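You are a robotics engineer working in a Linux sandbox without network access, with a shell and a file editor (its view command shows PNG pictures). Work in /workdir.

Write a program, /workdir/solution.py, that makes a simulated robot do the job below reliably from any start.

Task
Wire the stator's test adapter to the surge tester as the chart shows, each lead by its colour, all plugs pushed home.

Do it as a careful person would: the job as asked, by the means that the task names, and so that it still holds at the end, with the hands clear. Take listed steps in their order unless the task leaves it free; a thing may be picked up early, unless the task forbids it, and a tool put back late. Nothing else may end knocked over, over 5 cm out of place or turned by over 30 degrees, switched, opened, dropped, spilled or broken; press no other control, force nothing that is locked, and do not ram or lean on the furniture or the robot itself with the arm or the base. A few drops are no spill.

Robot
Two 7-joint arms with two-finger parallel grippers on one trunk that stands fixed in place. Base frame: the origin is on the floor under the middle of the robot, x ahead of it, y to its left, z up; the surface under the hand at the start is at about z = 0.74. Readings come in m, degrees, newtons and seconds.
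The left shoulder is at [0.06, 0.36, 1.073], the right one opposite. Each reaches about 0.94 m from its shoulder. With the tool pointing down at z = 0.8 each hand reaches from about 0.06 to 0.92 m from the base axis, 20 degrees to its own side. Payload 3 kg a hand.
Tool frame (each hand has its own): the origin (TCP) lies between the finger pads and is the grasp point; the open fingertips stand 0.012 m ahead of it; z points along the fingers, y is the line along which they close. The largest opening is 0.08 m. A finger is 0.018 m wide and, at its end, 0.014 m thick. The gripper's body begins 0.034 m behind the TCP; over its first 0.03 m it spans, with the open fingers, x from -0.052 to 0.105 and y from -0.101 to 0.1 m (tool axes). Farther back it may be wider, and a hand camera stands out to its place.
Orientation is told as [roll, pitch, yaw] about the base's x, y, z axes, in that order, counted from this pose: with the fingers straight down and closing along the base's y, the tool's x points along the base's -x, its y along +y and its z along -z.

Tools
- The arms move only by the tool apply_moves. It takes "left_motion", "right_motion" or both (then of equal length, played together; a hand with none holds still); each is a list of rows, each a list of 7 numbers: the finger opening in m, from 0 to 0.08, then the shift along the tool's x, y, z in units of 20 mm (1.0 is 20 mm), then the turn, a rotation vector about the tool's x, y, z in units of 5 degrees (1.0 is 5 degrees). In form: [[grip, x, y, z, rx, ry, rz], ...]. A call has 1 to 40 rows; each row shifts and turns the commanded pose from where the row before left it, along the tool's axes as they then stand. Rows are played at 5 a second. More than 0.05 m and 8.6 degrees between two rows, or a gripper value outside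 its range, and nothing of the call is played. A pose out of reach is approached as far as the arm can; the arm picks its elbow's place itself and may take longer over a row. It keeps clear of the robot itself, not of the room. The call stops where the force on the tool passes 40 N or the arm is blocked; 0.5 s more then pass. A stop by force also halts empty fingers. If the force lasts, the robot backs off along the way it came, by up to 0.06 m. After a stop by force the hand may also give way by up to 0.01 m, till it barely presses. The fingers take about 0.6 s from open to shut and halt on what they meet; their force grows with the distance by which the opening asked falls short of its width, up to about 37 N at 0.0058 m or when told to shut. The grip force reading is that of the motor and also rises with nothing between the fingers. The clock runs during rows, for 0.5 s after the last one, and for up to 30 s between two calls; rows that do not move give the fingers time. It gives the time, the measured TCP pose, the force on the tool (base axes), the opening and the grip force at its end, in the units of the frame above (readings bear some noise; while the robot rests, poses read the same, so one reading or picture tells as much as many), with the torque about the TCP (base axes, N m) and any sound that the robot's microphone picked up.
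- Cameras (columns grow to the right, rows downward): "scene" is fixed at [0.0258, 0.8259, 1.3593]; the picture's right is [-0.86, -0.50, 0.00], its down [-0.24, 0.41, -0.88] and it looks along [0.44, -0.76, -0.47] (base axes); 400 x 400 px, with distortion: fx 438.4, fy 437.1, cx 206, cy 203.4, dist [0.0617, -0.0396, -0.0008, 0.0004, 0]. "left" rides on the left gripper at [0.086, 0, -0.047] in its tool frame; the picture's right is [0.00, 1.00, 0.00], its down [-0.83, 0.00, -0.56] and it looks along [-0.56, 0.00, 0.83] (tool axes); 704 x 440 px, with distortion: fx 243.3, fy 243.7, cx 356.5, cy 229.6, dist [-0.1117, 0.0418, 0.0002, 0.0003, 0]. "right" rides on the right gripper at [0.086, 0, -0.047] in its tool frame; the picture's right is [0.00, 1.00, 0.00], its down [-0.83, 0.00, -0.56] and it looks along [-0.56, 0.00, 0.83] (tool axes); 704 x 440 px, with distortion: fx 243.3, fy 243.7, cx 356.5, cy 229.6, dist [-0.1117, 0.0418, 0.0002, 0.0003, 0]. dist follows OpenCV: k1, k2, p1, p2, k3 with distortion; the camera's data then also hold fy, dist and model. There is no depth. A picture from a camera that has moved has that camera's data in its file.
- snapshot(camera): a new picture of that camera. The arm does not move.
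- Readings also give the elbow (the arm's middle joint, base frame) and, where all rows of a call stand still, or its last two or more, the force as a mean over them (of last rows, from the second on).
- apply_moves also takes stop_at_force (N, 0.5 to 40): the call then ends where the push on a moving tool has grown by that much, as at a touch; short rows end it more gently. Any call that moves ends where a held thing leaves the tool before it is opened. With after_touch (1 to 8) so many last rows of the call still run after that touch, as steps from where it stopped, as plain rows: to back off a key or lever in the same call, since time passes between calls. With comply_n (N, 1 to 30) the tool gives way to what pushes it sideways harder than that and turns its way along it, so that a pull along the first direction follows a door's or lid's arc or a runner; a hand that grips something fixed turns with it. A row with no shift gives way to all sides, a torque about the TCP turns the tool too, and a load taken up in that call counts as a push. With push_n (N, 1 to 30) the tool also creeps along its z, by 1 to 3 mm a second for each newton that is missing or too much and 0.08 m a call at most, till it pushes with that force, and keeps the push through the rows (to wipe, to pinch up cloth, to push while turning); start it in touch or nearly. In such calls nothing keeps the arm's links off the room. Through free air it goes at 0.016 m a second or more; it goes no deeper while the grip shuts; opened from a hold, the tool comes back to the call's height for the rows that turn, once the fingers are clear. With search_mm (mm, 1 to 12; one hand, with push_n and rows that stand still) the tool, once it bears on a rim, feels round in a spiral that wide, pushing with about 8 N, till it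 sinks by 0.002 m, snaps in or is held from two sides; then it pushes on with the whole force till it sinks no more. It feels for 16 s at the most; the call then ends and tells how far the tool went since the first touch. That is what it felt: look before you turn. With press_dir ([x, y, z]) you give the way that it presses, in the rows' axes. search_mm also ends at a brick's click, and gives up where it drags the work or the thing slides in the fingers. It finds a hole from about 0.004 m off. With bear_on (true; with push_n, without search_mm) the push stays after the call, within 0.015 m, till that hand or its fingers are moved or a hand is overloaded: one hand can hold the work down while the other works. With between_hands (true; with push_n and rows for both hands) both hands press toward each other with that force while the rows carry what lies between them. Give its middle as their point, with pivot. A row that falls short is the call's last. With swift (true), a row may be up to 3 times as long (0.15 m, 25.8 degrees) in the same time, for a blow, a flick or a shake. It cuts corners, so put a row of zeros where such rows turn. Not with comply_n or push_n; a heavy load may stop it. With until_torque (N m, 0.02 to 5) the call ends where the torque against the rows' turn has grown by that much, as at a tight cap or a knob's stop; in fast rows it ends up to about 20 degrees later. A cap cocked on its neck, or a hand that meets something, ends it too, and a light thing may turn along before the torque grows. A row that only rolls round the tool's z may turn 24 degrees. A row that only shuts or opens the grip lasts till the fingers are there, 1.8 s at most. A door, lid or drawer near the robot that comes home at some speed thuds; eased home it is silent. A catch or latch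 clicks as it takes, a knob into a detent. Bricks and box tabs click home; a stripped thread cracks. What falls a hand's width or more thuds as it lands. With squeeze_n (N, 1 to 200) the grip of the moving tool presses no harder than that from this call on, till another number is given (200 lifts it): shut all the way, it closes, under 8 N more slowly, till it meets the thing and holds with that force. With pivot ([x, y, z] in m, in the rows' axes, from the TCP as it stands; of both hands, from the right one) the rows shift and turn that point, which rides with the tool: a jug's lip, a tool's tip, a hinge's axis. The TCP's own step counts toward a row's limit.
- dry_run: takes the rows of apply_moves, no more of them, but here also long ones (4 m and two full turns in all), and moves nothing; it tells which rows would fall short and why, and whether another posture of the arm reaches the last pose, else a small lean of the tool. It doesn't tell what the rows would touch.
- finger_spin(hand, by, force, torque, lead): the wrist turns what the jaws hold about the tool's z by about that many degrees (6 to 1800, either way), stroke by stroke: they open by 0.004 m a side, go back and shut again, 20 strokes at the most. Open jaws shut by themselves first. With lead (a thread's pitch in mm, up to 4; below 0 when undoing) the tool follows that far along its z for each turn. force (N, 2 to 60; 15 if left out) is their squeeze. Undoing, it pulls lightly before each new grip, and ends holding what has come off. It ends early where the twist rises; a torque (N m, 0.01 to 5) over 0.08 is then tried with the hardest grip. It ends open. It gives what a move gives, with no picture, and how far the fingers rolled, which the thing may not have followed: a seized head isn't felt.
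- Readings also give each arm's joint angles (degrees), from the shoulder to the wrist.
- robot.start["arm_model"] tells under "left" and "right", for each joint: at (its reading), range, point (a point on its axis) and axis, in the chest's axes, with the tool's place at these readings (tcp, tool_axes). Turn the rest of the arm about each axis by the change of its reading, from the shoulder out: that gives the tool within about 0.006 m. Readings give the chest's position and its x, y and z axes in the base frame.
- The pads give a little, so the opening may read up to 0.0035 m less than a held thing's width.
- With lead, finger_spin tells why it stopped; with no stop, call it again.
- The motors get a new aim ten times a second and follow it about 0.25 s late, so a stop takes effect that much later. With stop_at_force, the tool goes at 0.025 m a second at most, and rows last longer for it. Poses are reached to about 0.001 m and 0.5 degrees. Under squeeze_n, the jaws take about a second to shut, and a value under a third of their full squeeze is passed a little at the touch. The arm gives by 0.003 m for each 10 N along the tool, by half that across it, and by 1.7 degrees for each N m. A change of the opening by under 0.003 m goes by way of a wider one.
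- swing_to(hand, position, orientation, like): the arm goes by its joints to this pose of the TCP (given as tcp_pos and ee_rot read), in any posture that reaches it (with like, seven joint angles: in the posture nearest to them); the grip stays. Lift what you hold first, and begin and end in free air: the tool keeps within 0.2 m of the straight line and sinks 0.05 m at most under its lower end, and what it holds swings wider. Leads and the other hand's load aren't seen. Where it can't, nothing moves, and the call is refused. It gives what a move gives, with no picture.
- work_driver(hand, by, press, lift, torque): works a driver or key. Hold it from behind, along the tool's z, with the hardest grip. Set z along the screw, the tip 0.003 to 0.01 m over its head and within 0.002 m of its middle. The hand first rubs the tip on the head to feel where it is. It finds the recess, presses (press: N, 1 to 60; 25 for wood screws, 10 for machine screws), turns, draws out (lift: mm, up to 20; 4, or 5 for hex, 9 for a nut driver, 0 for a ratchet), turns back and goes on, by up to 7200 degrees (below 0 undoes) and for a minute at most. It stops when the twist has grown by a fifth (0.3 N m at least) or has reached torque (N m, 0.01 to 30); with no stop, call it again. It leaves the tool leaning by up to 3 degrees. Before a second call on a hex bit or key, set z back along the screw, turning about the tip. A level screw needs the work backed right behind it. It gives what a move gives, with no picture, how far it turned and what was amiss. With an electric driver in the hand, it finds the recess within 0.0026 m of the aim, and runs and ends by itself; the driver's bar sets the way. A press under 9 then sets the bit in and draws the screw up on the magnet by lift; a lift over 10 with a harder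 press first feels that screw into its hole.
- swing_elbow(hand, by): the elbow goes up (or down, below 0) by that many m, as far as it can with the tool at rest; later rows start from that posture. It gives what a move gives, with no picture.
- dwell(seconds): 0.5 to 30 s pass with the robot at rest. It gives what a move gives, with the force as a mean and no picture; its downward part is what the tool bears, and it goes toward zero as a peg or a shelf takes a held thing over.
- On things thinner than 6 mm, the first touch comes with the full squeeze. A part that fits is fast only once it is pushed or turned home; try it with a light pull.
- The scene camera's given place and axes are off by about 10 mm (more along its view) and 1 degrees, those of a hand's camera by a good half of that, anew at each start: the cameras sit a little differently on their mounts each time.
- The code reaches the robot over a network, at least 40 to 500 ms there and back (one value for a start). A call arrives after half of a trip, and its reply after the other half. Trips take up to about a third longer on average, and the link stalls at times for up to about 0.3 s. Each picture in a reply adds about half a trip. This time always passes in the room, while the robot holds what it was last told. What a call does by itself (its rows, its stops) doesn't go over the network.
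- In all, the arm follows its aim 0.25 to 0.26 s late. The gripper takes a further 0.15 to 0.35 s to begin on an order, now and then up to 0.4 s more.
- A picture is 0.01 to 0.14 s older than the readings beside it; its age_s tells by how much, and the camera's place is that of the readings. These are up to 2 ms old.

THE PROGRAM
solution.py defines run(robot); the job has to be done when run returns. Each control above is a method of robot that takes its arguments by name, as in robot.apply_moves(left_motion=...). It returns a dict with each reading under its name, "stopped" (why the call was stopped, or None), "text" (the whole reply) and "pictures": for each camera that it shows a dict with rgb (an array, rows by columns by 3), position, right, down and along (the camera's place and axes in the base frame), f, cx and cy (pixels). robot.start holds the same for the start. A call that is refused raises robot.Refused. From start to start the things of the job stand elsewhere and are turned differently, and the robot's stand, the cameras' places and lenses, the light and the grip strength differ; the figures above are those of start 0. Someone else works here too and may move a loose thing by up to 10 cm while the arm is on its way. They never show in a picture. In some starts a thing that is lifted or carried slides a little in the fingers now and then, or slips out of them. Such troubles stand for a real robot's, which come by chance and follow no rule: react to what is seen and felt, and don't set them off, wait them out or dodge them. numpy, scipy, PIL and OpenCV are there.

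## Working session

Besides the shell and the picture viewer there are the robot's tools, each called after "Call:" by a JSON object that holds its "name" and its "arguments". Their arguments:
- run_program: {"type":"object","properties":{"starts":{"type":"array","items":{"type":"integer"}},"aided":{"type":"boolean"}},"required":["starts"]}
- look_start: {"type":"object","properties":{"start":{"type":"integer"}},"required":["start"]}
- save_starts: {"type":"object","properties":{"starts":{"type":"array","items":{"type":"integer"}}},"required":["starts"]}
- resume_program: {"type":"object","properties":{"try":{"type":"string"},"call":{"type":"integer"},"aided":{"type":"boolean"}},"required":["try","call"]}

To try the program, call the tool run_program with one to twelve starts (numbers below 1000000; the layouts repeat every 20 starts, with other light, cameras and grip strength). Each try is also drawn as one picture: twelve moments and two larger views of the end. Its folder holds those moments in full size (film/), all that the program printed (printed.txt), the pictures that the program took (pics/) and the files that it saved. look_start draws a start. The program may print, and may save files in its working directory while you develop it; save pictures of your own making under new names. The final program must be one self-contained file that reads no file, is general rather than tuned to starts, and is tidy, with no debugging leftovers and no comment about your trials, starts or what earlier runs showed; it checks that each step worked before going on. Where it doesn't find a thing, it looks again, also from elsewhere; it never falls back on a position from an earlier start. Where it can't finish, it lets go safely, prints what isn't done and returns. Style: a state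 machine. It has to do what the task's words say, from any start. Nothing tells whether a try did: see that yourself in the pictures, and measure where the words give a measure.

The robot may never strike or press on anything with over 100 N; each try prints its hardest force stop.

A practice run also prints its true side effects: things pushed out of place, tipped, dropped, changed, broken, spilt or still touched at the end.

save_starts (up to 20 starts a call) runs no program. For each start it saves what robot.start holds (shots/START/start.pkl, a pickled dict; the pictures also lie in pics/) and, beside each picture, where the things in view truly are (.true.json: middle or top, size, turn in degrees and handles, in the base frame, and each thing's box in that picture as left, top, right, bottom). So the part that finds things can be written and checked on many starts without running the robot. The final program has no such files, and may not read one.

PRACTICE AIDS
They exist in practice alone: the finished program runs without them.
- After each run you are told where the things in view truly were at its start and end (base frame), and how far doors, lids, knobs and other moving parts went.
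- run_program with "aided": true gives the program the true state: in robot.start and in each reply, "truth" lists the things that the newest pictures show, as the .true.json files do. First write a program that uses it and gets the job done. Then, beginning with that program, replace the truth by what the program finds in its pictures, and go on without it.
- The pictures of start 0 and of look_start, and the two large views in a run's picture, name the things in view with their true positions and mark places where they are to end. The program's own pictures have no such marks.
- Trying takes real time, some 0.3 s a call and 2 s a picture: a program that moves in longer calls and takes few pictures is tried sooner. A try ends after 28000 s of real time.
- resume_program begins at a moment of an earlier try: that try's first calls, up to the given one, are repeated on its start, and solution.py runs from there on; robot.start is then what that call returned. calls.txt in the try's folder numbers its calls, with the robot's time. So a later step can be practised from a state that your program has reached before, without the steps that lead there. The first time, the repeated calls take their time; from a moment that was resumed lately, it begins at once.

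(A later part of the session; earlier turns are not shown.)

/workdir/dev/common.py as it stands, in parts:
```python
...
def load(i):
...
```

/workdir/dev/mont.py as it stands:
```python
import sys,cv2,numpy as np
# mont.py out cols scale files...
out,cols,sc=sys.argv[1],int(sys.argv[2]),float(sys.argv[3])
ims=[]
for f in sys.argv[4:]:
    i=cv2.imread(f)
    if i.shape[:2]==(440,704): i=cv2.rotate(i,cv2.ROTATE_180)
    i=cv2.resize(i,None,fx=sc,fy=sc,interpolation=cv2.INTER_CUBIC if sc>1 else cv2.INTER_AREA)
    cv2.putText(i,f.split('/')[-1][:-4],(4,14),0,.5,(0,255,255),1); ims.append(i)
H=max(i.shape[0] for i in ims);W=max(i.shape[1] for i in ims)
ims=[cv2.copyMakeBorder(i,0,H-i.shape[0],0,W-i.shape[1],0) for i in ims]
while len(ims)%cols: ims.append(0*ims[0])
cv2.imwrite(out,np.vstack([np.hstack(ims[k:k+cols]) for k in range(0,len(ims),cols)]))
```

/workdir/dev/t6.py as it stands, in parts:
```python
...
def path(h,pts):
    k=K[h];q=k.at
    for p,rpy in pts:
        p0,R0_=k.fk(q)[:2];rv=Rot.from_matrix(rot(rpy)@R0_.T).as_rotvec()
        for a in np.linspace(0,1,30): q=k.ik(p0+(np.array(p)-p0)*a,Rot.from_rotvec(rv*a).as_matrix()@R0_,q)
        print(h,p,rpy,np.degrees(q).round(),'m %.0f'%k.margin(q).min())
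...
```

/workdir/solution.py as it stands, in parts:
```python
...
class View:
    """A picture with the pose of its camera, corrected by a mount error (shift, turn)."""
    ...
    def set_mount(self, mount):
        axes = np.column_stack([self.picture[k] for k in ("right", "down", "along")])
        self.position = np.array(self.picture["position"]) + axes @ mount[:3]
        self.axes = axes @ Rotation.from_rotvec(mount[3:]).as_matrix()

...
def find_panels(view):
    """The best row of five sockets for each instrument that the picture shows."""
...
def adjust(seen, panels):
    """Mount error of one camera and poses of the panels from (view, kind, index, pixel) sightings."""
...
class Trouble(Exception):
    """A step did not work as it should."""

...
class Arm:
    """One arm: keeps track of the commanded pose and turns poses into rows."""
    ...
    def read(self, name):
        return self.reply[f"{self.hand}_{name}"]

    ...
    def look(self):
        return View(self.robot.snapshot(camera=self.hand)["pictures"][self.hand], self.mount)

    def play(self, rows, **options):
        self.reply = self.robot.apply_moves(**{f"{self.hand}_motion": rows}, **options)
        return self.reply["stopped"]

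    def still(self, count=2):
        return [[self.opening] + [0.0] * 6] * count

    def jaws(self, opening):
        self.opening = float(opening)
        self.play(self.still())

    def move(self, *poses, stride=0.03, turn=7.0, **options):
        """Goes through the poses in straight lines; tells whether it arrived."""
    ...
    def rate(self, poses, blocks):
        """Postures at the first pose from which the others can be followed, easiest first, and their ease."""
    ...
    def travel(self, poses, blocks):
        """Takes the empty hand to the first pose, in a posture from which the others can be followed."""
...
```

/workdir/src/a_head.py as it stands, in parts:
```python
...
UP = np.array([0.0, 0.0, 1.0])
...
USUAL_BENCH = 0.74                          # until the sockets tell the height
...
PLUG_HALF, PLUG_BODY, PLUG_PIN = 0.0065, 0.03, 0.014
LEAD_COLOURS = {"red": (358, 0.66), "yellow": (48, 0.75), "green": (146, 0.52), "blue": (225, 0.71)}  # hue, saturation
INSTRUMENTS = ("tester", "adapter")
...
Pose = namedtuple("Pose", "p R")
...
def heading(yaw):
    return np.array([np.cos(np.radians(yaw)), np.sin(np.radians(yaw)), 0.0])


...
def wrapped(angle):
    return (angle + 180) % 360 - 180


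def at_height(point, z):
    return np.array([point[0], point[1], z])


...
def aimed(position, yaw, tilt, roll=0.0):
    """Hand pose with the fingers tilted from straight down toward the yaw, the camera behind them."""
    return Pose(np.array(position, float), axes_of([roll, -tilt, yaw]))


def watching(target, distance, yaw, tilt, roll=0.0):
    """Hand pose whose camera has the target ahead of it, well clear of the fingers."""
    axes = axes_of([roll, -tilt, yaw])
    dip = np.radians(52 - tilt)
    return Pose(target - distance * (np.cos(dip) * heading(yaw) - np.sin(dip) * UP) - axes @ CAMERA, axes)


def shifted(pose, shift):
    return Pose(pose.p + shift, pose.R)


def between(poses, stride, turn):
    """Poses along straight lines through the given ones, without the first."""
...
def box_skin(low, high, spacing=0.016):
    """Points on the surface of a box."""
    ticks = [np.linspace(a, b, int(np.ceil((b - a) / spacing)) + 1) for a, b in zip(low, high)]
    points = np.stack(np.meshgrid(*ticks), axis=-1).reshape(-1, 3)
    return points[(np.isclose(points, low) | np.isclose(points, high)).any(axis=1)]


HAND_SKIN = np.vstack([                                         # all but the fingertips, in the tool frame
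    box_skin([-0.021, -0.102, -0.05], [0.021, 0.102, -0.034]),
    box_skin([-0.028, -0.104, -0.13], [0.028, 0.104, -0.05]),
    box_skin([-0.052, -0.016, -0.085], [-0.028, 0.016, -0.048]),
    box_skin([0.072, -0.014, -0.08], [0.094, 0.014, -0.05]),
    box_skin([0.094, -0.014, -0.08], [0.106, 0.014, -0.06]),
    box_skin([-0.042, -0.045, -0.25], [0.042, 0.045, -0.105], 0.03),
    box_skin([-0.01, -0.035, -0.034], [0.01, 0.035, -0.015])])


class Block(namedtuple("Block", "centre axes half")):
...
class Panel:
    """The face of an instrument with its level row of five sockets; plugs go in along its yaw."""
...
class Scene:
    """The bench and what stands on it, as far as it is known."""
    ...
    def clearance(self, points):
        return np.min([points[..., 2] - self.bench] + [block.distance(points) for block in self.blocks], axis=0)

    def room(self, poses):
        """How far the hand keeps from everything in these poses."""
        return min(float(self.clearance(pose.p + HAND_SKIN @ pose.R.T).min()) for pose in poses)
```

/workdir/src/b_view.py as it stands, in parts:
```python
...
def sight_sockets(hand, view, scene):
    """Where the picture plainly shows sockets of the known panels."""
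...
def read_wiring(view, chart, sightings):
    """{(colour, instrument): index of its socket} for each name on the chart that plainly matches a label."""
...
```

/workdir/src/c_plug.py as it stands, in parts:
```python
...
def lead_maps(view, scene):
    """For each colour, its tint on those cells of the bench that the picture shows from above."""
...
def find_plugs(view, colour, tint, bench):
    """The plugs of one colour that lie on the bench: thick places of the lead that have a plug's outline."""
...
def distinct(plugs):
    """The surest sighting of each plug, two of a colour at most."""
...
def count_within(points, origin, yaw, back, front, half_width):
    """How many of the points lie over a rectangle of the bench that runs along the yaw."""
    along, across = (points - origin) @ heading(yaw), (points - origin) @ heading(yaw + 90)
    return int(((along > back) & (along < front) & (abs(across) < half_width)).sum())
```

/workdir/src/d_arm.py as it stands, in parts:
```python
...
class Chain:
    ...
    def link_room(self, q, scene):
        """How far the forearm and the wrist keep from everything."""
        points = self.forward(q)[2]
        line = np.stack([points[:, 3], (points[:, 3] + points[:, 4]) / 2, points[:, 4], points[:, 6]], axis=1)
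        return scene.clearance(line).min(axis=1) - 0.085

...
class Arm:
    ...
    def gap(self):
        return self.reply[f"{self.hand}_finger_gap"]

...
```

```bash
cd /workdir/src && python3 - <<'E'
s=open('a_head.py').read()
s=s.replace('''    box_skin([-0.01, -0.035, -0.034], [0.01, 0.035, -0.015])])
''','''    box_skin([-0.01, -0.035, -0.034], [0.01, 0.035, -0.015])])
TIP_SKIN = box_skin([-0.009, -0.026, -0.015], [0.009, 0.026, 0.012])
''')
s=s.replace('''        """How far the hand keeps from everything in these poses."""
        return min(float(self.clearance(pose.p + HAND_SKIN @ pose.R.T).min()) for pose in poses)
''','''        """How far the hand keeps from everything in these poses; its fingertips may reach the bench."""
        hand = np.vstack([pose.p + HAND_SKIN @ pose.R.T for pose in poses])
        tips = np.vstack([pose.p + TIP_SKIN @ pose.R.T for pose in poses])
        return min([self.clearance(hand).min()] + [block.distance(tips).min() for block in self.blocks])
''')
open('a_head.py','w').write(s)
E
cat > e_plan.py <<'E'
# ---------------------------------------------------------------- planning

GRIP_BACK = 0.028           # from the root of the pin back to the TCP
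TIP_LIFT = 0.0015           # of the fingertips over the bench
CARRY_HEIGHT = 0.105        # of the TCP over the bench
STAND_OFF = 0.024           # of the plug's body from the panel before it goes in
PICK_OPENING = 0.023
TILTS = {"tester": (28,), "adapter": (20, 10, 28)}      # the hand fits before the tall tester only well tilted

End = namedtuple("End", "colour kind")                  # one end of a lead and the instrument it goes to
Pick = namedtuple("Pick", "arm end plug tilt spot")     # spot: where to lay it down instead of plugging it in
Sweep = namedtuple("Sweep", "arm end way")


def tip_drop(tilt):
    """How far the lowest edge of the fingertips is under the TCP."""
    return 0.012 * np.cos(np.radians(tilt)) + 0.009 * np.sin(np.radians(tilt))


def holding(root, yaw, tilt):
    """Hand pose that holds a level plug with the root of its pin at this place."""
    return aimed(root - GRIP_BACK * heading(yaw) + UP * (tip_drop(tilt) + TIP_LIFT - PLUG_HALF), yaw, tilt)


def raised(pose, scene):
    return Pose(at_height(pose.p, scene.bench + CARRY_HEIGHT), pose.R)


def withdrawn(pose):
    """The pose reached by drawing the hand back along its fingers."""
    return shifted(pose, -0.07 * pose.R[:, 2])


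def carry_way(start, goal, scene):
    """Poses that lift a plug, turn it clear of the instruments and lower it at the goal; None if there is no room."""
    lifted, over = raised(start, scene), raised(goal, scene)
    inward = scene.panels["tester"].inward
    middle = (lifted.p + over.p) / 2
    for back in (0, 0.025, 0.05, 0.08, 0.12):
        way = [lifted, Pose(middle - back * inward, goal.R), over, goal]
        if scene.room(between(way[:3], 0.015, 6)) > min(0.015, scene.room([lifted, over]) - 0.003):
            return way
    return None


def plan_sweep(plug, cables, scene):
    """Ways for the shut fingers to hook a lead near its plug and draw it away from the instruments, best first."""
    panel = scene.panels["tester"]
    own, every = cables[plug.colour], np.vstack(list(cables.values()))
    reach = np.linalg.norm((own - plug.p)[:, :2], axis=1)
    ways = []
    for distance in SWEEP_DISTANCES:
        near = own[(abs(reach - distance) < 0.004) & ((own - plug.p) @ heading(plug.yaw) < 0)]
        if len(near) == 0:
            continue
        hook = near[np.argmax(near @ panel.inward)]
        for behind in np.arange(0.006, 0.035, 0.003):
            start = aimed(at_height(hook + behind * panel.inward, scene.bench + tip_drop(30) + TIP_LIFT), panel.yaw, 30)
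            if scene.room([start, raised(start, scene)]) < 0.004:
                break
            if count_within(every, start.p, panel.yaw, -0.007, 0.006, 0.016) == 0:
                length = max(SWEEP_CLEAR - (panel.centre - start.p) @ panel.inward, 0.07)
                end = aimed(at_height(start.p - length * panel.inward, scene.bench + tip_drop(15) + TIP_LIFT),
                            panel.yaw, 15)
                ways.append([raised(start, scene), start, end, raised(end, scene)])
                break
    return ways


SWEEP_DISTANCES = (0.08, 0.07, 0.09, 0.06, 0.1, 0.115, 0.13, 0.15, 0.17, 0.2)
SWEEP_CLEAR = 0.17


def easiest(arms, way, scene):
    """The arm that follows a way most easily and that ease, 0 if none can."""
    rated = [(arm.chain.rate(way, scene)[1].max(initial=0), arm) for arm in arms]
    ease, arm = max(rated, key=lambda pair: pair[0])
    return arm, ease


E
cat > f_job.py <<'E'
# ---------------------------------------------------------------- the job

class Trouble(Exception):
    """A step did not work as it should."""


def require(done, trouble):
    if not done:
        raise Trouble(trouble)


class Wiring:
    """The state machine: each state is a method that does one step and returns the next state."""

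    def __init__(self, robot):
        self.robot = robot
        self.left, self.right = self.arms = Arm(robot, "left"), Arm(robot, "right")
        self.scene = Scene({})
        self.sightings = []
        self.wiring = {}            # End -> index of its socket
        self.seated = set()
        self.plugs, self.cables = [], {}
        self.setbacks = Counter()
        self.task = None
        self.surveys = 0

    # ---- helpers

    def park(self, arm):
        pose = aimed([0.36, 0.62 * arm.side, self.scene.bench + 0.38], 15 * arm.side, 0)
        return np.linalg.norm(arm.aim.p - pose.p) < 0.01 or arm.travel([pose], self.scene)

    def make_way_for(self, arm):
        require(self.park(self.left if arm is self.right else self.right), "the idle arm did not get out of the way")

    def look_from(self, arm, pose):
        """A picture from that pose, or None if the hand cannot get there."""
        ok = self.scene.room([pose]) > 0.02 and arm.travel([pose], self.scene)
        if not ok: print('   no view', arm.hand, pose.p)  #D
        return arm.look() if ok else None

    def seat(self, end, tilt):
        """The hand's pose with this end's plug home."""
        panel = self.scene.panels[end.kind]
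        return holding(panel.sockets[self.wiring[end]], panel.yaw, tilt)

    def open_ends(self):
        return [end for end in self.wiring if end not in self.seated]

    # ---- finding out what is where

    def find_instruments(self):
        for arm in self.arms:
            arm.jaws(0)
        self.make_way_for(self.left)
        panels = {}
        for x, y in itertools.product((0.42, 0.47, 0.36), (0.0, -0.17, 0.17, -0.32)):
            view = self.look_from(self.left, aimed([x, y, USUAL_BENCH + 0.23], 0, 22))
            panels = {**(find_panels(view) if view else {}), **panels}
            if len(panels) == 2:
                self.scene = Scene(panels)
                print({k: (p.centre, p.yaw) for k, p in panels.items()})  #D
                return self.find_chart
        return None

    def chart_views(self):
        """Pictures of the bench beside the instruments, from out of the chart's reach."""
        panel = self.scene.panels["tester"]
        for back, side, yaw in ((0.2, 0.27, 8), (0.26, 0.38, 0), (0.26, 0.15, 20), (0.26, 0.0, 0), (0.26, -0.3, -30)):
            place = at_height(panel.centre - back * panel.inward - side * panel.right, self.scene.bench + 0.25)
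            view = self.look_from(self.left, aimed(place, panel.yaw + yaw, 36))
            if view:
                yield view

    def find_chart(self):
        for view in self.chart_views():
            chart = find_chart(view, self.scene.bench)
            if chart:
                self.scene, self.chart_view = Scene(self.scene.panels, chart), view
                return self.calibrate
        return None

    def calibrate(self):
        """Sees the sockets from several sides, which tells where they are and how the cameras sit."""
        stances = [(0, -30, 12, 0), (0, 0, 34, 0), (0, 30, 12, 0), (0, 0, 12, 22), (1, 0, 12, -22)]
        for distance in (0.24, 0.21, 0.28):
            for arm, kinds in ((self.left, INSTRUMENTS), (self.right, INSTRUMENTS[::-1])):
                self.make_way_for(arm)
                for which, yaw, tilt, roll in stances:
                    panel = self.scene.panels[kinds[which]]
                    view = self.look_from(arm, watching(panel.centre, distance, panel.yaw + yaw * arm.side, tilt,
                                                        roll * arm.side))
                    self.sightings += sight_sockets(arm.hand, view, self.scene) if view else []
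            mounts, panels, doubt = adjust(self.sightings, self.scene.panels)
            print('CAL', [(s.hand[0], s.panel.kind[0], len(s.indices)) for s in self.sightings], mounts, {k: (p.centre, p.yaw) for k, p in panels.items()}, doubt)  #D
            if doubt < 0.0012:
                self.scene = Scene(panels, self.scene.chart)
                for arm in self.arms:
                    arm.mount = mounts[arm.hand]
                for seen in self.sightings:
                    seen.view.set_mount(mounts[seen.hand])
                self.sightings = [seen._replace(panel=panels[seen.panel.kind]) for seen in self.sightings]
                return self.read_chart
        return None

    def read_chart(self):
        self.chart_view.set_mount(self.left.mount)
        for view in itertools.chain([self.chart_view], self.chart_views()):
            chart = find_chart(view, self.scene.bench)
            if chart:
                self.scene = Scene(self.scene.panels, chart)
                self.wiring.update({End(*end): index for end, index in read_wiring(view, chart, self.sightings).items()})
                print('WIRING', self.wiring)  #D
            if len({(end.kind, index) for end, index in self.wiring.items()}) == 2 * len(LEAD_COLOURS):
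                return self.survey
            self.make_way_for(self.left)
        return None

    def survey(self):
        """Looks over the bench for the leads and their loose plugs."""
        self.surveys += 1
        if self.surveys > 40:
            return None
        views = []
        for arm in sorted(self.arms, key=lambda arm: arm.aim.p[2]):
            panel = self.scene.panels["tester" if arm is self.left else "adapter"]
            place = panel.centre - 0.17 * panel.inward - 0.08 * arm.side * panel.right
            arm.opening = 0.0
            views.append(self.look_from(arm, aimed(at_height(place, self.scene.bench + 0.28), panel.yaw, -10)))
        self.take_in([view for view in views if view])
        print('SURVEY', self.surveys, self.left.reply['clock'], [(p.colour[0], *np.round(p.p[:2], 3).tolist(), round(p.yaw), round(p.doubt, 2)) for p in self.plugs])  #D
        return self.choose

    def take_in(self, views):
        plugs, covered = [], {colour: np.zeros(MAP.shape[:2], bool) for colour in LEAD_COLOURS}
        for view in views:
            for colour, tint in lead_maps(view, self.scene).items():
                plugs += find_plugs(view, colour, tint, self.scene.bench)
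                covered[colour] |= tint > 0.35
        self.plugs = distinct(plugs)
        self.cables = {colour: MAP[cells] for colour, cells in covered.items()}

    # ---- deciding

    def loose_ends(self):
        """Each open end with the loose plug that is to serve it."""
        pairs = []
        for colour in LEAD_COLOURS:
            ends = [end for end in self.open_ends() if end.colour == colour]
            plugs = [plug for plug in self.plugs if plug.colour == colour]
            count = min(len(ends), len(plugs))
            matchings = [list(zip(some_ends, some_plugs)) for some_ends in itertools.combinations(ends, count)
                         for some_plugs in itertools.permutations(plugs, count)]
            pairs += min(matchings, key=lambda matching: sum(
                np.sum((self.seat(end, 0).p - plug.p) ** 2) + plug.doubt for end, plug in matching))
        return pairs

    def crowding(self, plug):
        """How much of other leads lies on the plug or where the fingers have to go."""
        others = np.vstack([cells for colour, cells in self.cables.items() if colour != plug.colour])
        return (count_within(others, plug.p, plug.yaw, -0.04, -0.012, 0.026)
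                + 2 * count_within(others, plug.p, plug.yaw, -0.045, PLUG_PIN, 0.007))

    def urgency(self, pair):
        """Inner leads go first and the longest span last, so that cables do not come to lie over loose plugs."""
        end, plug = pair
        panel = self.scene.panels[end.kind]
        span = np.linalg.norm(np.subtract(*(self.seat(End(end.colour, kind), 0).p for kind in INSTRUMENTS)))
        depth = np.median((panel.centre - self.cables[end.colour]) @ panel.inward)
        begun = any(done.colour == end.colour for done in self.seated)
        outward = abs(plug.p[1] - np.mean([panel.centre[1] for panel in self.scene.panels.values()]))
        return (depth * (not begun) + 2 * span + 0.3 * outward + 0.004 * min(self.crowding(plug), 60)
                + 0.15 * self.setbacks[end])

    def fitting_tilts(self, end, plug):
        return [tilt for tilt in TILTS[end.kind] if self.scene.room([holding(plug.p, plug.yaw, tilt)]) > 0.007]

    def way_of(self, pick):
        """All poses from above the plug until the hand has let go of it again, or None."""
        grasp = holding(pick.plug.p, pick.plug.yaw, pick.tilt)
        if pick.spot:
            last = [holding(*pick.spot, pick.tilt)]
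        else:
            seat = self.seat(pick.end, pick.tilt)
            last = [shifted(seat, -STAND_OFF * self.scene.panels[pick.end.kind].inward), seat]
        carry = carry_way(grasp, last[0], self.scene)
        return carry and [raised(grasp, self.scene), grasp, *carry, *last[1:], withdrawn(last[-1])]

    def plan_pick(self, end, plug):
        best = 0, None
        for tilt in self.fitting_tilts(end, plug):
            pick = Pick(None, end, plug, tilt, None)
            way = self.way_of(pick)
            arm, ease = easiest(self.arms, way, self.scene) if way else (None, 0)
            if ease > best[0] + 5:
                best = ease, pick._replace(arm=arm)
            if ease > 25:
                break
        return best[1]

    def plan_clearing(self, end, plug):
        for way in plan_sweep(plug, self.cables, self.scene):
            arm, ease = easiest(self.arms, way, self.scene)
            if ease:
                return Sweep(arm, end, way)
        return None

    def choose(self):
        if not self.open_ends():
            return self.inspect
        pairs = sorted(self.loose_ends(), key=self.urgency)
        print('   ', [(e.colour[0] + e.kind[0], round(self.urgency((e, p)), 2), self.crowding(p), len(self.fitting_tilts(e, p))) for e, p in pairs])  #D
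        for end, plug in pairs:
            if not self.fitting_tilts(end, plug):
                self.task = self.plan_clearing(end, plug)
                if self.task:
                    return self.sweep
        for end, plug in pairs:
            self.task = self.plan_pick(end, plug)
            if self.task:
                return self.approach
        return None

    # ---- handling

    def sweep(self):
        arm, end, (above, start, stop, after) = self.task
        print('SWEEP', arm.hand, end, start.p, stop.p)  #D
        self.make_way_for(arm)
        arm.opening = 0.0
        require(arm.travel(self.task.way, self.scene), "no way to the lead")
        require(arm.move(shifted(start, 0.02 * UP)), "no way down behind the lead")
        arm.move(start, stride=0.002, stop_at_force=3)
        show(arm, 'down')  #D
        arm.move(stop, stride=0.005, stop_at_force=8)
        show(arm, 'swept')  #D
        require(arm.move(raised(arm.aim, self.scene)), "the hand did not come up from the lead")
        return self.survey

    def approach(self):
        """Goes above the plug and measures it from close by, since it may have been moved."""
        arm, end, plug = self.task[:3]
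        print('PICK', arm.hand, end, self.task.tilt, plug)  #D
        self.make_way_for(arm)
        arm.opening = PICK_OPENING
        require(arm.travel(self.way_of(self.task), self.scene), "no way to the plug")
        view = arm.look()
        found = find_plugs(view, plug.colour, lead_maps(view, self.scene)[plug.colour], self.scene.bench)
        print('   close', found)  #D
        found = [near for near in found if np.linalg.norm(near.p - plug.p) < 0.02 and abs(wrapped(near.yaw - plug.yaw)) < 20]
        require(found, "the plug is no longer where it was")
        self.task = self.task._replace(plug=found[0])
        require(self.way_of(self.task) and self.scene.room(self.way_of(self.task)[1:2]) > 0.004, "no room at the plug")
        return self.grasp

    def holds_plug(self, arm):
        return 0.0095 < arm.gap() < 0.0145

    def grasp(self):
        arm, end, plug, tilt, _ = self.task
        grasp = holding(plug.p, plug.yaw, tilt)
        require(arm.move(shifted(grasp, 0.017 * UP)), "no way down to the plug")
        if not arm.move(grasp, stride=0.0015, stop_at_force=3):
            show(arm, 'touched')  #D
            require(arm.aim.p[2] - grasp.p[2] < 0.005, "something lies under the fingers")
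            arm.move(shifted(arm.aim, 0.001 * UP))
        arm.jaws(0)
        show(arm, 'shut')  #D
        if arm.gap() > 0.0145:
            arm.jaws(PICK_OPENING)
            arm.move(shifted(grasp, 0.0035 * UP))
            arm.jaws(0)
            show(arm, 'shut again')  #D
        require(self.holds_plug(arm), "the fingers did not close on the plug alone")
        self.high = arm.pose().p[2] - grasp.p[2]
        arm.look()  #D
        return self.carry

    def carry(self):
        arm = self.task.arm
        way = self.way_of(self.task)
        arrived = arm.move(*way[2:5], shifted(way[5], self.high * UP), stride=0.015, turn=5)
        show(arm, 'carried')  #D
        require(self.holds_plug(arm), "the plug slipped out of the fingers")
        require(arrived, "the plug was held up on its way")
        arm.look()  #D
        return self.insert

    def insert(self):
        arm, end, _, tilt, _ = self.task
        inward = self.scene.panels[end.kind].inward
        seat = shifted(self.seat(end, tilt), self.high * UP)
        seat = shifted(seat, arm.aim.p - arm.pose().p)
        arm.move(shifted(seat, -0.019 * inward))
        arm.move(shifted(seat, 0.008 * inward), stride=0.0012, stop_at_force=15)
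        show(arm, 'pushed short %.1f' % (1000 * (seat.p - arm.pose().p) @ inward))  #D
        if (seat.p - arm.pose().p) @ inward > 0.004:
            arm.move(shifted(arm.pose(), -0.002 * inward))
            arm.play(arm.still(5), push_n=16, search_mm=7, press_dir=(arm.aim.R.T @ inward).tolist())
            arm.aim = arm.pose()
            show(arm, 'searched short %.1f' % (1000 * (seat.p - arm.pose().p) @ inward))  #D
        require((seat.p - arm.pose().p) @ inward < 0.004, "the plug did not go home")
        self.seated.add(end)
        return self.release

    def release(self):
        arm = self.task.arm
        arm.move(arm.pose())
        arm.jaws(PICK_OPENING)
        require(arm.move(withdrawn(arm.aim), stride=0.015), "the hand did not come away from the plug")
        arm.look()  #D
        return self.survey

    def inspect(self):
        return None

    def recover(self):
        arm = self.task.arm
        self.setbacks[self.task.end] += 1
        if self.holds_plug(arm) and arm.opening == 0:
            back = shifted(arm.aim, -0.05 * self.scene.panels["tester"].inward)
            arm.move(back, stride=0.01)
            arm.move(Pose(at_height(back.p, self.scene.bench + tip_drop(self.task.tilt) + TIP_LIFT), back.R), stride=0.004, stop_at_force=3)
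        arm.jaws(PICK_OPENING)
        arm.move(withdrawn(arm.aim))
        return self.survey


def run(robot):
    job = Wiring(robot)
    state = job.find_instruments
    while state:
        try:
            state = state()
        except Trouble as trouble:
            print("TROUBLE", trouble)
            state = job.recover
    for arm in job.arms:
        job.park(arm)
    print("open", job.open_ends())
    print('\n' * 3000)  #D
E
cat > z_dbg.py <<'E'
np.set_printoptions(suppress=True, precision=4, linewidth=250)  #D
def show(a, tag=''):  #D
    l = a.reply; h = a.hand  #D
    print('   ', tag, h[0], l['clock'], l[h + '_tcp_pos'], l[h + '_ee_rot'], 'F', l[h + '_ft_force'], 'gap', l[h + '_finger_gap'], [round(x) for x in l[h + '_joint angles']], (l['stopped'] or '')[:130], [x[:200] for x in l['text'].split('\n') if not x.startswith(('left', 'right', 'chest', 'clock', 'stopped'))] or '')  #D
E
cd .. && cat > build.sh <<'E'
#!/bin/bash
cd /workdir
if [ "$1" = final ]; then cat src/[a-f]_*.py | grep -v '#D$' > solution.py; else cat src/[a-f]_*.py src/z_dbg.py > solution.py; fi
python3 -c "import ast;ast.parse(open('solution.py').read())"
E
chmod +x build.sh && ./build.sh && cat > dev/t20.py <<'E'
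import pickle,time
exec(open('solution.py').read())
class R: pass
for i in range(20):
    r=R();r.start=pickle.load(open(f'shots/{i}/start.pkl','rb'));J=Wiring(r)
    L={n:(h,p) for n,h,p,_ in pickle.load(open(f'data/{i}/log.pkl','rb'))};cal=pickle.load(open(f'data/{i}/cal.pkl','rb'))
    V={n:View(p,cal[h[0]][0]) for n,(h,p) in L.items()}
    t0=time.time()
    S=Scene({k:Panel(k,*v) for k,v in {**cal['l'][1],**cal['r'][1]}.items()})
    sg=[s for n in V if 'cal' in n for s in sight_sockets(L[n][0],V[n],S)]
    m,P,d=adjust(sg,S.panels);V={n:View(p,m[h]) for n,(h,p) in L.items()}
    J.scene=Scene(P,find_chart(V['chart0'],.74));t1=time.time()
    J.wiring={End(c,k):j for c,js in zip(('red','yellow','blue','green'),((1,0),(2,1),(3,2),(0,4))) for k,j in zip(INSTRUMENTS,js)}
    J.take_in([V['l_over'],V['r_over']]);t2=time.time();o=[]
    for e,p in sorted(J.loose_ends(),key=J.urgency):
        if J.fitting_tilts(e,p):
            k=J.plan_pick(e,p);o.append(e.colour[0]+e.kind[0]+':'+(f'{k.arm.hand[0].upper()}{k.tilt}' if k else f'NONE{p.p[:2]}{p.yaw:.0f}'))
        else:
            k=J.plan_clearing(e,p);o.append(e.colour[0]+e.kind[0]+':'+(f's{np.linalg.norm(k.way[1].p-p.p)*100:.0f}' if k else 'NOSWEEP'))
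    print(i,P['tester'].centre,round(d*1000,1),bool(J.scene.chart),*o,'Eroom %.3f'%J.scene.room([J.seat(End('green','tester'),28)]),'t %.1f %.1f %.1f'%(t1-t0,t2-t1,time.time()-t2))
E
python3 dev/t20.py
```

```text
0 [0.5847 0.0646 0.7904] 0.3 True ya:s8 ra:s8 rt:NONE[0.4109 0.2973]98 ba:L28 bt:NONE[0.3256 0.2387]94 yt:NONE[0.42   0.2197]103 gt:NONE[0.3741 0.1472]99 ga:R20 Eroom 0.005 t 5.3 0.6 1.7
1 [0.635  0.1147 0.7906] 0.3 True rt:NOSWEEP ra:NOSWEEP ba:NONE[ 0.5459 -0.4136]-90 yt:s8 bt:s8 ya:s8 ga:R20 gt:NONE[0.4992 0.3587]86 Eroom 0.005 t 6.6 0.7 0.9
2 [ 0.6852 -0.0348  0.7905] 0.4 True ya:NONE[ 0.6696 -0.6148]-79 rt:s8 bt:NONE[0.4661 0.0473]98 yt:NONE[0.5415 0.    ]103 ba:R28 ra:R20 gt:NONE[0.3748 0.0665]98 ga:R20 Eroom 0.005 t 5.8 0.6 1.7
3 [0.6347 0.1149 0.7896] 0.4 True rt:s9 ra:NOSWEEP yt:NONE[0.4174 0.1995]120 ya:s8 ba:L28 bt:NONE[0.3982 0.2715]90 ga:R20 gt:NONE[0.4355 0.3206]96 Eroom 0.005 t 5.8 0.6 1.3
4 [ 0.5848 -0.0345  0.7903] 0.2 True yt:s8 rt:s9 ra:s8 ya:R28 bt:NONE[0.3706 0.0837]95 ba:s8 gt:NONE[0.44   0.1374]88 ga:R20 Eroom 0.005 t 5.9 0.7 1.4
5 [0.5846 0.0654 0.7893] 0.5 True rt:NOSWEEP ra:s9 yt:NONE[0.4692 0.3399]98 ba:L28 bt:NONE[0.4023 0.3399]90 ya:s8 ga:R20 gt:NONE[0.366  0.2904]83 Eroom 0.005 t 6.5 0.7 1.9
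6 [0.5848 0.0657 0.7903] 0.2 True ra:s8 rt:s8 ba:L28 bt:NONE[0.4303 0.2201]92 yt:NONE[0.3819 0.3368]82 ya:L28 gt:NONE[0.2995 0.2161]94 ga:R20 Eroom 0.005 t 5.0 0.6 2.0
7 [0.6342 0.0151 0.7903] 0.3 True rt:NONE[0.4654 0.25  ]96 yt:NONE[0.4416 0.1585]84 ya:R28 ba:R28 bt:NONE[0.4018 0.0838]101 ra:s8 gt:NONE[0.3728 0.1831]89 ga:R20 Eroom 0.005 t 5.5 0.6 1.9
8 [0.6352 0.0152 0.7892] 0.4 True ra:s8 rt:s8 bt:NONE[0.4945 0.1009]89 ya:L28 ba:R28 yt:NONE[0.4495 0.2753]89 gt:NONE[0.352 0.204]91 ga:R20 Eroom 0.005 t 5.0 0.6 2.0
9 [0.5848 0.0654 0.7907] 0.3 True rt:s8 ra:s8 ya:L28 yt:NONE[0.4203 0.2694]92 ba:L28 bt:NONE[0.3481 0.2557]91 gt:NONE[0.2809 0.2046]101 ga:R20 Eroom 0.005 t 4.7 0.6 1.8
10 [0.6844 0.0653 0.7897] 0.3 True rt:NOSWEEP ra:NONE[ 0.6093 -0.4584]-98 yt:s9 bt:NONE[0.429 0.108]108 ba:R28 ya:s8 gt:NONE[0.4633 0.2311]96 ga:R20 Eroom 0.005 t 6.5 0.7 1.2
11 [0.5846 0.066  0.7897] 0.3 True rt:NOSWEEP ya:s8 ra:NONE[ 0.4555 -0.4183]-106 yt:NONE[0.3851 0.2482]108 bt:NONE[0.3159 0.2041]100 ba:L28 ga:R20 gt:NONE[0.4426 0.3055]89 Eroom 0.005 t 6.5 0.6 1.6
12 [0.5847 0.0655 0.7899] 0.2 True rt:NOSWEEP ra:s9 ya:L28 yt:NONE[0.4141 0.3139]92 ba:L28 bt:NONE[0.4323 0.1657]82 ga:R28 gt:NONE[0.3467 0.2852]86 Eroom 0.005 t 5.6 0.6 2.1
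13 [0.5849 0.0648 0.7899] 0.3 True rt:s8 ra:R20 ya:L28 yt:NONE[0.4277 0.3177]92 ba:L28 bt:NONE[0.3895 0.2292]75 ga:R20 gt:NONE[0.3473 0.3095]96 Eroom 0.005 t 5.3 0.7 1.9
14 [0.6352 0.0645 0.7908] 0.2 True rt:NOSWEEP ra:s9 ya:L28 yt:NONE[0.4954 0.3225]90 ba:L28 bt:NONE[0.4422 0.2187]91 gt:NONE[0.394 0.254]88 ga:R20 Eroom 0.005 t 4.7 0.6 1.7
15 [0.5845 0.0651 0.7901] 0.4 True yt:NOSWEEP ya:R28 rt:s8 bt:NONE[0.4485 0.1921]87 ba:L28 ra:L20 ga:R20 gt:NONE[0.4215 0.2871]86 Eroom 0.005 t 5.3 0.6 1.9
16 [0.5844 0.1648 0.7908] 0.3 True rt:NOSWEEP ra:NONE[ 0.502  -0.3765]-97 yt:NONE[0.4469 0.3721]89 bt:NONE[0.3396 0.2352]98 ba:L28 ya:L28 ga:L20 gt:NONE[0.2735 0.4923]93 Eroom 0.005 t 5.0 0.6 1.6
17 [ 0.6849 -0.0348  0.7896] 0.3 True ra:s8 rt:NOSWEEP yt:s8 ya:NONE[ 0.5773 -0.5806]-94 ba:R28 bt:NONE[0.4664 0.1109]92 gt:NONE[0.4175 0.116 ]100 ga:R20 Eroom 0.005 t 5.4 0.6 1.3
18 [0.6347 0.1147 0.7898] 0.2 True rt:s8 ra:NONE[ 0.5618 -0.4327]-90 yt:NONE[0.424  0.1815]112 ba:L28 ya:R28 bt:NONE[0.4881 0.3235]88 gt:NONE[0.4134 0.3878]103 ga:s8 Eroom 0.005 t 6.3 0.6 1.6
19 [0.5847 0.0656 0.7901] 0.3 True rt:NOSWEEP ra:NOSWEEP ya:s8 yt:NONE[0.4506 0.2514]98 bt:NONE[0.3619 0.1471]85 ba:L28 ga:R28 gt:NONE[0.4176 0.2771]82 Eroom 0.005 t 5.0 0.7 1.7
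```

```bash
cd /workdir && cat > dev/off.py <<'E'
import pickle,time,os
exec(open('solution.py').read())
class R: pass
def setup(i):
    r=R();r.start=pickle.load(open(f'shots/{i}/start.pkl','rb'));J=Wiring(r)
    L={n:(h,p) for n,h,p,_ in pickle.load(open(f'data/{i}/log.pkl','rb'))};cal=pickle.load(open(f'data/{i}/cal.pkl','rb'))
    if not os.path.exists(f'data/cal{i}.pkl'):
        V={n:View(p,cal[h[0]][0]) for n,(h,p) in L.items()}
        S=Scene({k:Panel(k,*v) for k,v in {**cal['l'][1],**cal['r'][1]}.items()})
        m,P,d=adjust([s for n in V if 'cal' in n for s in sight_sockets(L[n][0],V[n],S)],S.panels)
        pickle.dump((m,{k:(p.centre,p.yaw) for k,p in P.items()}),open(f'data/cal{i}.pkl','wb'))
    m,P=pickle.load(open(f'data/cal{i}.pkl','rb'));V={n:View(p,m[h]) for n,(h,p) in L.items()}
    J.scene=Scene({k:Panel(k,*v) for k,v in P.items()},find_chart(V['chart0'],.74))
    J.wiring={End(c,k):j for c,js in zip(('red','yellow','blue','green'),((1,0),(2,1),(3,2),(0,4))) for k,j in zip(INSTRUMENTS,js)}
    J.take_in([V['l_over'],V['r_over']]);return J,V
E
cat > dev/t21.py <<'E'
exec(open('dev/off.py').read())
for i in(1,10):
  J,V=setup(i)
  for e,p in J.loose_ends():
    for t in J.fitting_tilts(e,p)[:1]:
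        w=J.way_of(Pick(None,e,p,t,None));print(e,p.p,round(p.yaw),w and len(w),w and [[int(a.chain.rate(w[:k],J.scene)[1].max(initial=0)) for k in range(1,len(w)+1)] for a in J.arms])
    if not J.fitting_tilts(e,p):
        own=J.cables[p.colour];r=np.linalg.norm((own-p.p)[:,:2],axis=1);F=J.scene.panels['tester'].centre[0]
        print(e,'depth',[(d,round(F-own[abs(r-d)<.004][:,0].max(),3)) for d in SWEEP_DISTANCES],len(plan_sweep(p,J.cables,J.scene)))
E
python3 dev/t21.py
```

```text
End(colour='red', kind='tester') depth [(0.08, np.float64(0.009)), (0.07, np.float64(0.007)), (0.09, np.float64(0.011)), (0.06, np.float64(0.005)), (0.1, np.float64(0.011)), (0.115, np.float64(0.009)), (0.13, np.float64(0.007)), (0.15, np.float64(0.003)), (0.17, np.float64(0.003)), (0.2, np.float64(0.009))] 0
End(colour='red', kind='adapter') depth [(0.08, np.float64(-0.013)), (0.07, np.float64(-0.019)), (0.09, np.float64(-0.005)), (0.06, np.float64(-0.025)), (0.1, np.float64(-0.001)), (0.115, np.float64(0.001)), (0.13, np.float64(0.005)), (0.15, np.float64(0.005)), (0.17, np.float64(0.009)), (0.2, np.float64(0.017))] 0
End(colour='yellow', kind='tester') depth [(0.08, np.float64(0.097)), (0.07, np.float64(0.097)), (0.09, np.float64(0.099)), (0.06, np.float64(0.097)), (0.1, np.float64(0.099)), (0.115, np.float64(0.101)), (0.13, np.float64(0.101)), (0.15, np.float64(0.099)), (0.17, np.float64(0.103)), (0.2, np.float64(0.109))] 10
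End(colour='yellow', kind='adapter') depth [(0.08, np.float64(0.061)), (0.07, np.float64(0.059)), (0.09, np.float64(0.061)), (0.06, np.float64(0.059)), (0.1, np.float64(0.061)), (0.115, np.float64(0.061)), (0.13, np.float64(0.061)), (0.15, np.float64(0.063)), (0.17, np.float64(0.067)), (0.2, np.float64(0.079))] 10
End(colour='green', kind='tester') [0.4992 0.3587 0.7471] 86 8 [[45, 41, 41, 33, 33, 33, 0, 0], [45, 42, 42, 39, 39, 39, 0, 0]]
End(colour='green', kind='adapter') [ 0.442  -0.3784  0.7471] -95 8 [[45, 42, 42, 39, 19, 0, 0, 0], [45, 40, 40, 35, 35, 35, 35, 35]]
End(colour='blue', kind='tester') depth [(0.08, np.float64(0.091)), (0.07, np.float64(0.089)), (0.09, np.float64(0.089)), (0.06, np.float64(0.089)), (0.1, np.float64(0.087)), (0.115, np.float64(0.083)), (0.13, np.float64(0.081)), (0.15, np.float64(0.077)), (0.17, np.float64(0.075)), (0.2, np.float64(0.075))] 10
End(colour='blue', kind='adapter') [ 0.5459 -0.4136  0.7471] -90 8 [[0, 0, 0, 0, 0, 0, 0, 0], [45, 42, 42, 40, 40, 40, 0, 0]]
End(colour='red', kind='tester') depth [(0.08, np.float64(0.018)), (0.07, np.float64(0.016)), (0.09, np.float64(0.02)), (0.06, np.float64(0.014)), (0.1, np.float64(0.02)), (0.115, np.float64(0.018)), (0.13, np.float64(0.014)), (0.15, np.float64(0.008)), (0.17, np.float64(0.008)), (0.2, np.float64(0.018))] 0
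End(colour='red', kind='adapter') [ 0.6093 -0.4584  0.7462] -98 8 [[0, 0, 0, 0, 0, 0, 0, 0], [45, 0, 0, 0, 0, 0, 0, 0]]
End(colour='yellow', kind='tester') depth [(0.08, np.float64(0.106)), (0.07, np.float64(0.106)), (0.09, np.float64(0.106)), (0.06, np.float64(0.106)), (0.1, np.float64(0.104)), (0.115, np.float64(0.098)), (0.13, np.float64(0.09)), (0.15, np.float64(0.082)), (0.17, np.float64(0.078)), (0.2, np.float64(0.08))] 10
End(colour='yellow', kind='adapter') depth [(0.08, np.float64(0.05)), (0.07, np.float64(0.048)), (0.09, np.float64(0.05)), (0.06, np.float64(0.048)), (0.1, np.float64(0.048)), (0.115, np.float64(0.042)), (0.13, np.float64(0.036)), (0.15, np.float64(0.036)), (0.17, np.float64(0.038)), (0.2, np.float64(0.05))] 10
End(colour='green', kind='tester') [0.4633 0.2311 0.7462] 96 8 [[45, 42, 42, 33, 33, 33, 0, 0], [45, 43, 43, 39, 39, 39, 0, 0]]
End(colour='green', kind='adapter') [ 0.502  -0.504   0.7462] -88 8 [[0, 0, 0, 0, 0, 0, 0, 0], [45, 41, 41, 38, 38, 38, 38, 38]]
End(colour='blue', kind='tester') [0.429  0.108  0.7462] 108 8 [[45, 42, 42, 20, 20, 20, 0, 0], [45, 42, 42, 38, 38, 38, 0, 0]]
End(colour='blue', kind='adapter') [ 0.5484 -0.511   0.7462] -84 8 [[0, 0, 0, 0, 0, 0, 0, 0], [45, 42, 42, 39, 39, 39, 0, 0]]
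```

```bash
cd /workdir && python3 - <<'E'
s=open('src/d_arm.py').read()
s=s.replace('''        line = np.stack([points[:, 3], (points[:, 3] + points[:, 4]) / 2, points[:, 4], points[:, 6]], axis=1)
        return scene.clearance(line).min(axis=1) - 0.085''','''        elbow, wrist = points[:, 3], points[:, 4]
        return scene.clearance(np.stack([elbow, (elbow + wrist) / 2, wrist], axis=1)).min(axis=1) - 0.09''')
open('src/d_arm.py','w').write(s)
s=open('src/e_plan.py').read()
a=s.index('def plan_sweep');b=s.index('SWEEP_DISTANCES = ')
s=s[:a]+'''def sweep_ways(plug, cables, scene):
    """Ways for the shut fingers to hook a lead near its plug and draw it away from the instruments, best first."""
    panel = scene.panels["tester"]
    own = cables[plug.colour][(cables[plug.colour] - plug.p) @ heading(plug.yaw) < 0]
    others = np.vstack([cells for colour, cells in cables.items() if colour != plug.colour])
    reach = np.linalg.norm((own - plug.p)[:, :2], axis=1)

    def low(point, tilt):
        return aimed(at_height(point, scene.bench + tip_drop(tilt) + TIP_LIFT), panel.yaw, tilt)

    for distance in SWEEP_DISTANCES:
        near = own[abs(reach - distance) < 0.014]
        if len(near) < 10:
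            continue
        hook = np.median(near, axis=0)
        hook += panel.inward * np.percentile((near - hook) @ panel.inward, 85)
        starts = (low(hook + behind * panel.inward, tilt)
                  for behind, tilt in ((0.009, 30), (0.006, 30), (0.005, 34), (0.003, 34), (0.015, 30), (0.022, 30)))
        for start in starts:
            if (count_within(others, start.p, panel.yaw, -0.004, 0.006, 0.016) == 0
                    and scene.room([start, raised(start, scene)]) > 0.003):
                length = max(SWEEP_CLEAR - (panel.centre - start.p) @ panel.inward, 0.07)
                stop = low(start.p - length * panel.inward, 15)
                yield [raised(start, scene), start, stop, raised(stop, scene)]
                break


'''+s[b:]
s=s.replace("(0.08, 0.07, 0.09, 0.06, 0.1, 0.115, 0.13, 0.15, 0.17, 0.2)","(0.08, 0.065, *np.arange(0.095, 0.45, 0.015))")
open('src/e_plan.py','w').write(s)
s=open('src/f_job.py').read().replace('plan_sweep(','sweep_ways(');open('src/f_job.py','w').write(s)
E
./build.sh; cat > dev/t20.py <<'E'
exec(open('dev/off.py').read())
for i in range(20):
    J,V=setup(i);t2=time.time();o=[]
    for e,p in sorted(J.loose_ends(),key=J.urgency):
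        if J.fitting_tilts(e,p):
            k=J.plan_pick(e,p);o.append(e.colour[0]+e.kind[0]+':'+(f'{k.arm.hand[0].upper()}{k.tilt}' if k else f'NONE{p.p[:2]}{p.yaw:.0f}'))
        else:
            k=J.plan_clearing(e,p);o.append(e.colour[0]+e.kind[0]+':'+(f's{np.linalg.norm(k.way[1].p-p.p)*100:.0f}' if k else 'NOSWEEP'))
    print(i,*o,'t %.1f'%(time.time()-t2))
E
python3 dev/t20.py
```

```text
0 ya:s8 ra:s8 rt:R28 ba:L20 bt:R28 yt:R28 gt:R28 ga:R20 t 1.3
1 rt:s24 ra:s21 ba:R10 yt:s8 bt:s8 ya:s8 ga:R20 gt:R28 t 1.2
2 ya:R20 rt:s8 bt:R28 yt:R28 ba:R20 ra:R20 gt:R28 ga:R20 t 1.2
3 rt:s8 ra:s8 yt:R28 ya:s8 ba:L20 bt:R28 ga:R20 gt:R28 t 1.1
4 yt:s8 rt:s8 ra:s8 ya:R20 bt:R28 ba:s8 gt:R28 ga:R20 t 1.0
5 rt:s8 ra:s8 yt:R28 ba:L20 bt:R28 ya:s8 ga:R20 gt:R28 t 1.5
6 ra:s8 rt:s8 ba:L20 bt:R28 yt:R28 ya:L20 gt:R28 ga:R20 t 1.4
7 rt:R28 yt:R28 ya:R20 ba:R20 bt:R28 ra:s8 gt:R28 ga:R20 t 1.5
8 ra:s8 rt:s8 bt:R28 ya:R20 ba:R20 yt:R28 gt:R28 ga:R20 t 1.5
9 rt:s8 ra:s8 ya:L20 yt:R28 ba:L20 bt:R28 gt:R28 ga:R20 t 1.4
10 rt:s21 ra:R10 yt:s8 bt:R28 ba:R20 ya:s8 gt:R28 ga:R20 t 1.3
11 rt:s8 ya:s8 ra:R10 yt:R28 bt:R28 ba:L20 ga:R20 gt:R28 t 1.5
12 rt:s8 ra:s8 ya:L20 yt:R28 ba:L20 bt:L28 ga:R28 gt:R28 t 1.7
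13 rt:s8 ra:R20 ya:L20 yt:R28 ba:L20 bt:R28 ga:R20 gt:R28 t 1.3
14 rt:s20 ra:s8 ya:L20 yt:R28 ba:R20 bt:R28 gt:R28 ga:R20 t 1.4
15 yt:s8 ya:R20 rt:s8 bt:R28 ba:R20 ra:L20 ga:R20 gt:R28 t 1.5
16 rt:s22 ra:R20 yt:R28 bt:R28 ba:L20 ya:L20 ga:L20 gt:R28 t 1.4
17 ra:s8 rt:s23 yt:s8 ya:R20 ba:R20 bt:R28 gt:R28 ga:R20 t 1.2
18 rt:s8 ra:R20 yt:R28 ba:L20 ya:R20 bt:R28 gt:R28 ga:s8 t 1.1
19 rt:s8 ra:s23 ya:s8 yt:R28 bt:R28 ba:L28 ga:R28 gt:R28 t 1.9
```

Call:
{"name": "run_program", "arguments": {"starts": [27]}}

```text
start 27: the program ran to its end; ended at 36 s after 20 calls; force stops 0; side effects: none; picture: runs/009_start27/film.png
truly, at the start (base frame, m): red test lead middle [0.499, -0.063, 0.743]; red plug middle [0.467, 0.237, 0.746], turned -147.0 degrees; red plug middle [0.527, -0.364, 0.746], turned -108.0 degrees; yellow test lead middle [0.444, -0.155, 0.744]; yellow plug middle [0.441, 0.146, 0.746], turned -1.0 degrees; yellow plug middle [0.462, -0.455, 0.746], turned -157.0 degrees; blue test lead middle [0.471, -0.219, 0.743]; blue plug middle [0.404, 0.072, 0.746], turned -41.0 degrees; blue plug middle [0.538, -0.511, 0.746], turned 16.0 degrees; green test lead middle [0.363, -0.186, 0.742]; green plug middle [0.373, 0.171, 0.746], turned -131.0 degrees; green plug middle [0.348, -0.543, 0.746], turned -158.0 degrees
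truly, at the end (base frame, m): red test lead middle [0.499, -0.063, 0.743]; red plug middle [0.467, 0.237, 0.746], turned -147.0 degrees; red plug middle [0.527, -0.364, 0.746], turned -108.0 degrees; yellow test lead middle [0.444, -0.155, 0.744]; yellow plug middle [0.441, 0.146, 0.746], turned -1.0 degrees; yellow plug middle [0.462, -0.455, 0.746], turned -157.0 degrees; blue test lead middle [0.471, -0.219, 0.743]; blue plug middle [0.404, 0.072, 0.746], turned -41.0 degrees; blue plug middle [0.538, -0.511, 0.746], turned 16.0 degrees; green test lead middle [0.363, -0.186, 0.742]; green plug middle [0.373, 0.171, 0.746], turned -131.0 degrees; green plug middle [0.348, -0.543, 0.746], turned -158.0 degrees
```

```bash
cd /workdir && grep -v '^$' runs/009_start27/printed.txt | cut -c1-700; cut -c1-150 runs/009_start27/calls.txt; ls runs/009_start27/pics | head -30
```

```text
{'adapter': (array([ 0.6354, -0.3135,  0.7894]), 1.219363019490018), 'tester': (array([0.6348, 0.0158, 0.7894]), 0.9224464283959719)}
open []
1 2.0 s apply_moves
2 3.9 s apply_moves
3 6.9 s apply_moves
4 8.8 s apply_moves
5 8.8 s snapshot
6 11.1 s apply_moves
7 11.2 s snapshot
8 14.0 s swing_to
9 14.1 s snapshot
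10 17.2 s swing_to
11 18.4 s apply_moves
12 18.4 s snapshot
13 21.9 s swing_to
14 23.1 s apply_moves
15 23.1 s snapshot
16 25.1 s apply_moves
17 25.1 s snapshot
18 28.2 s apply_moves
19 28.3 s snapshot
20 35.9 s apply_moves
000_left.json
000_left.png
000_right.json
000_right.png
000_scene.json
000_scene.png
006_left.json
006_left.png
008_left.json
008_left.png
011_left.json
011_left.png
014_left.json
014_left.png
018_left.json
018_left.png
020_left.json
020_left.png
023_left.json
023_left.png
```

```bash
cd /workdir && python3 dev/mont.py v.png 2 1 runs/009_start27/pics/0{06,08,11,14}_left.png
```

```text
(no output)
```

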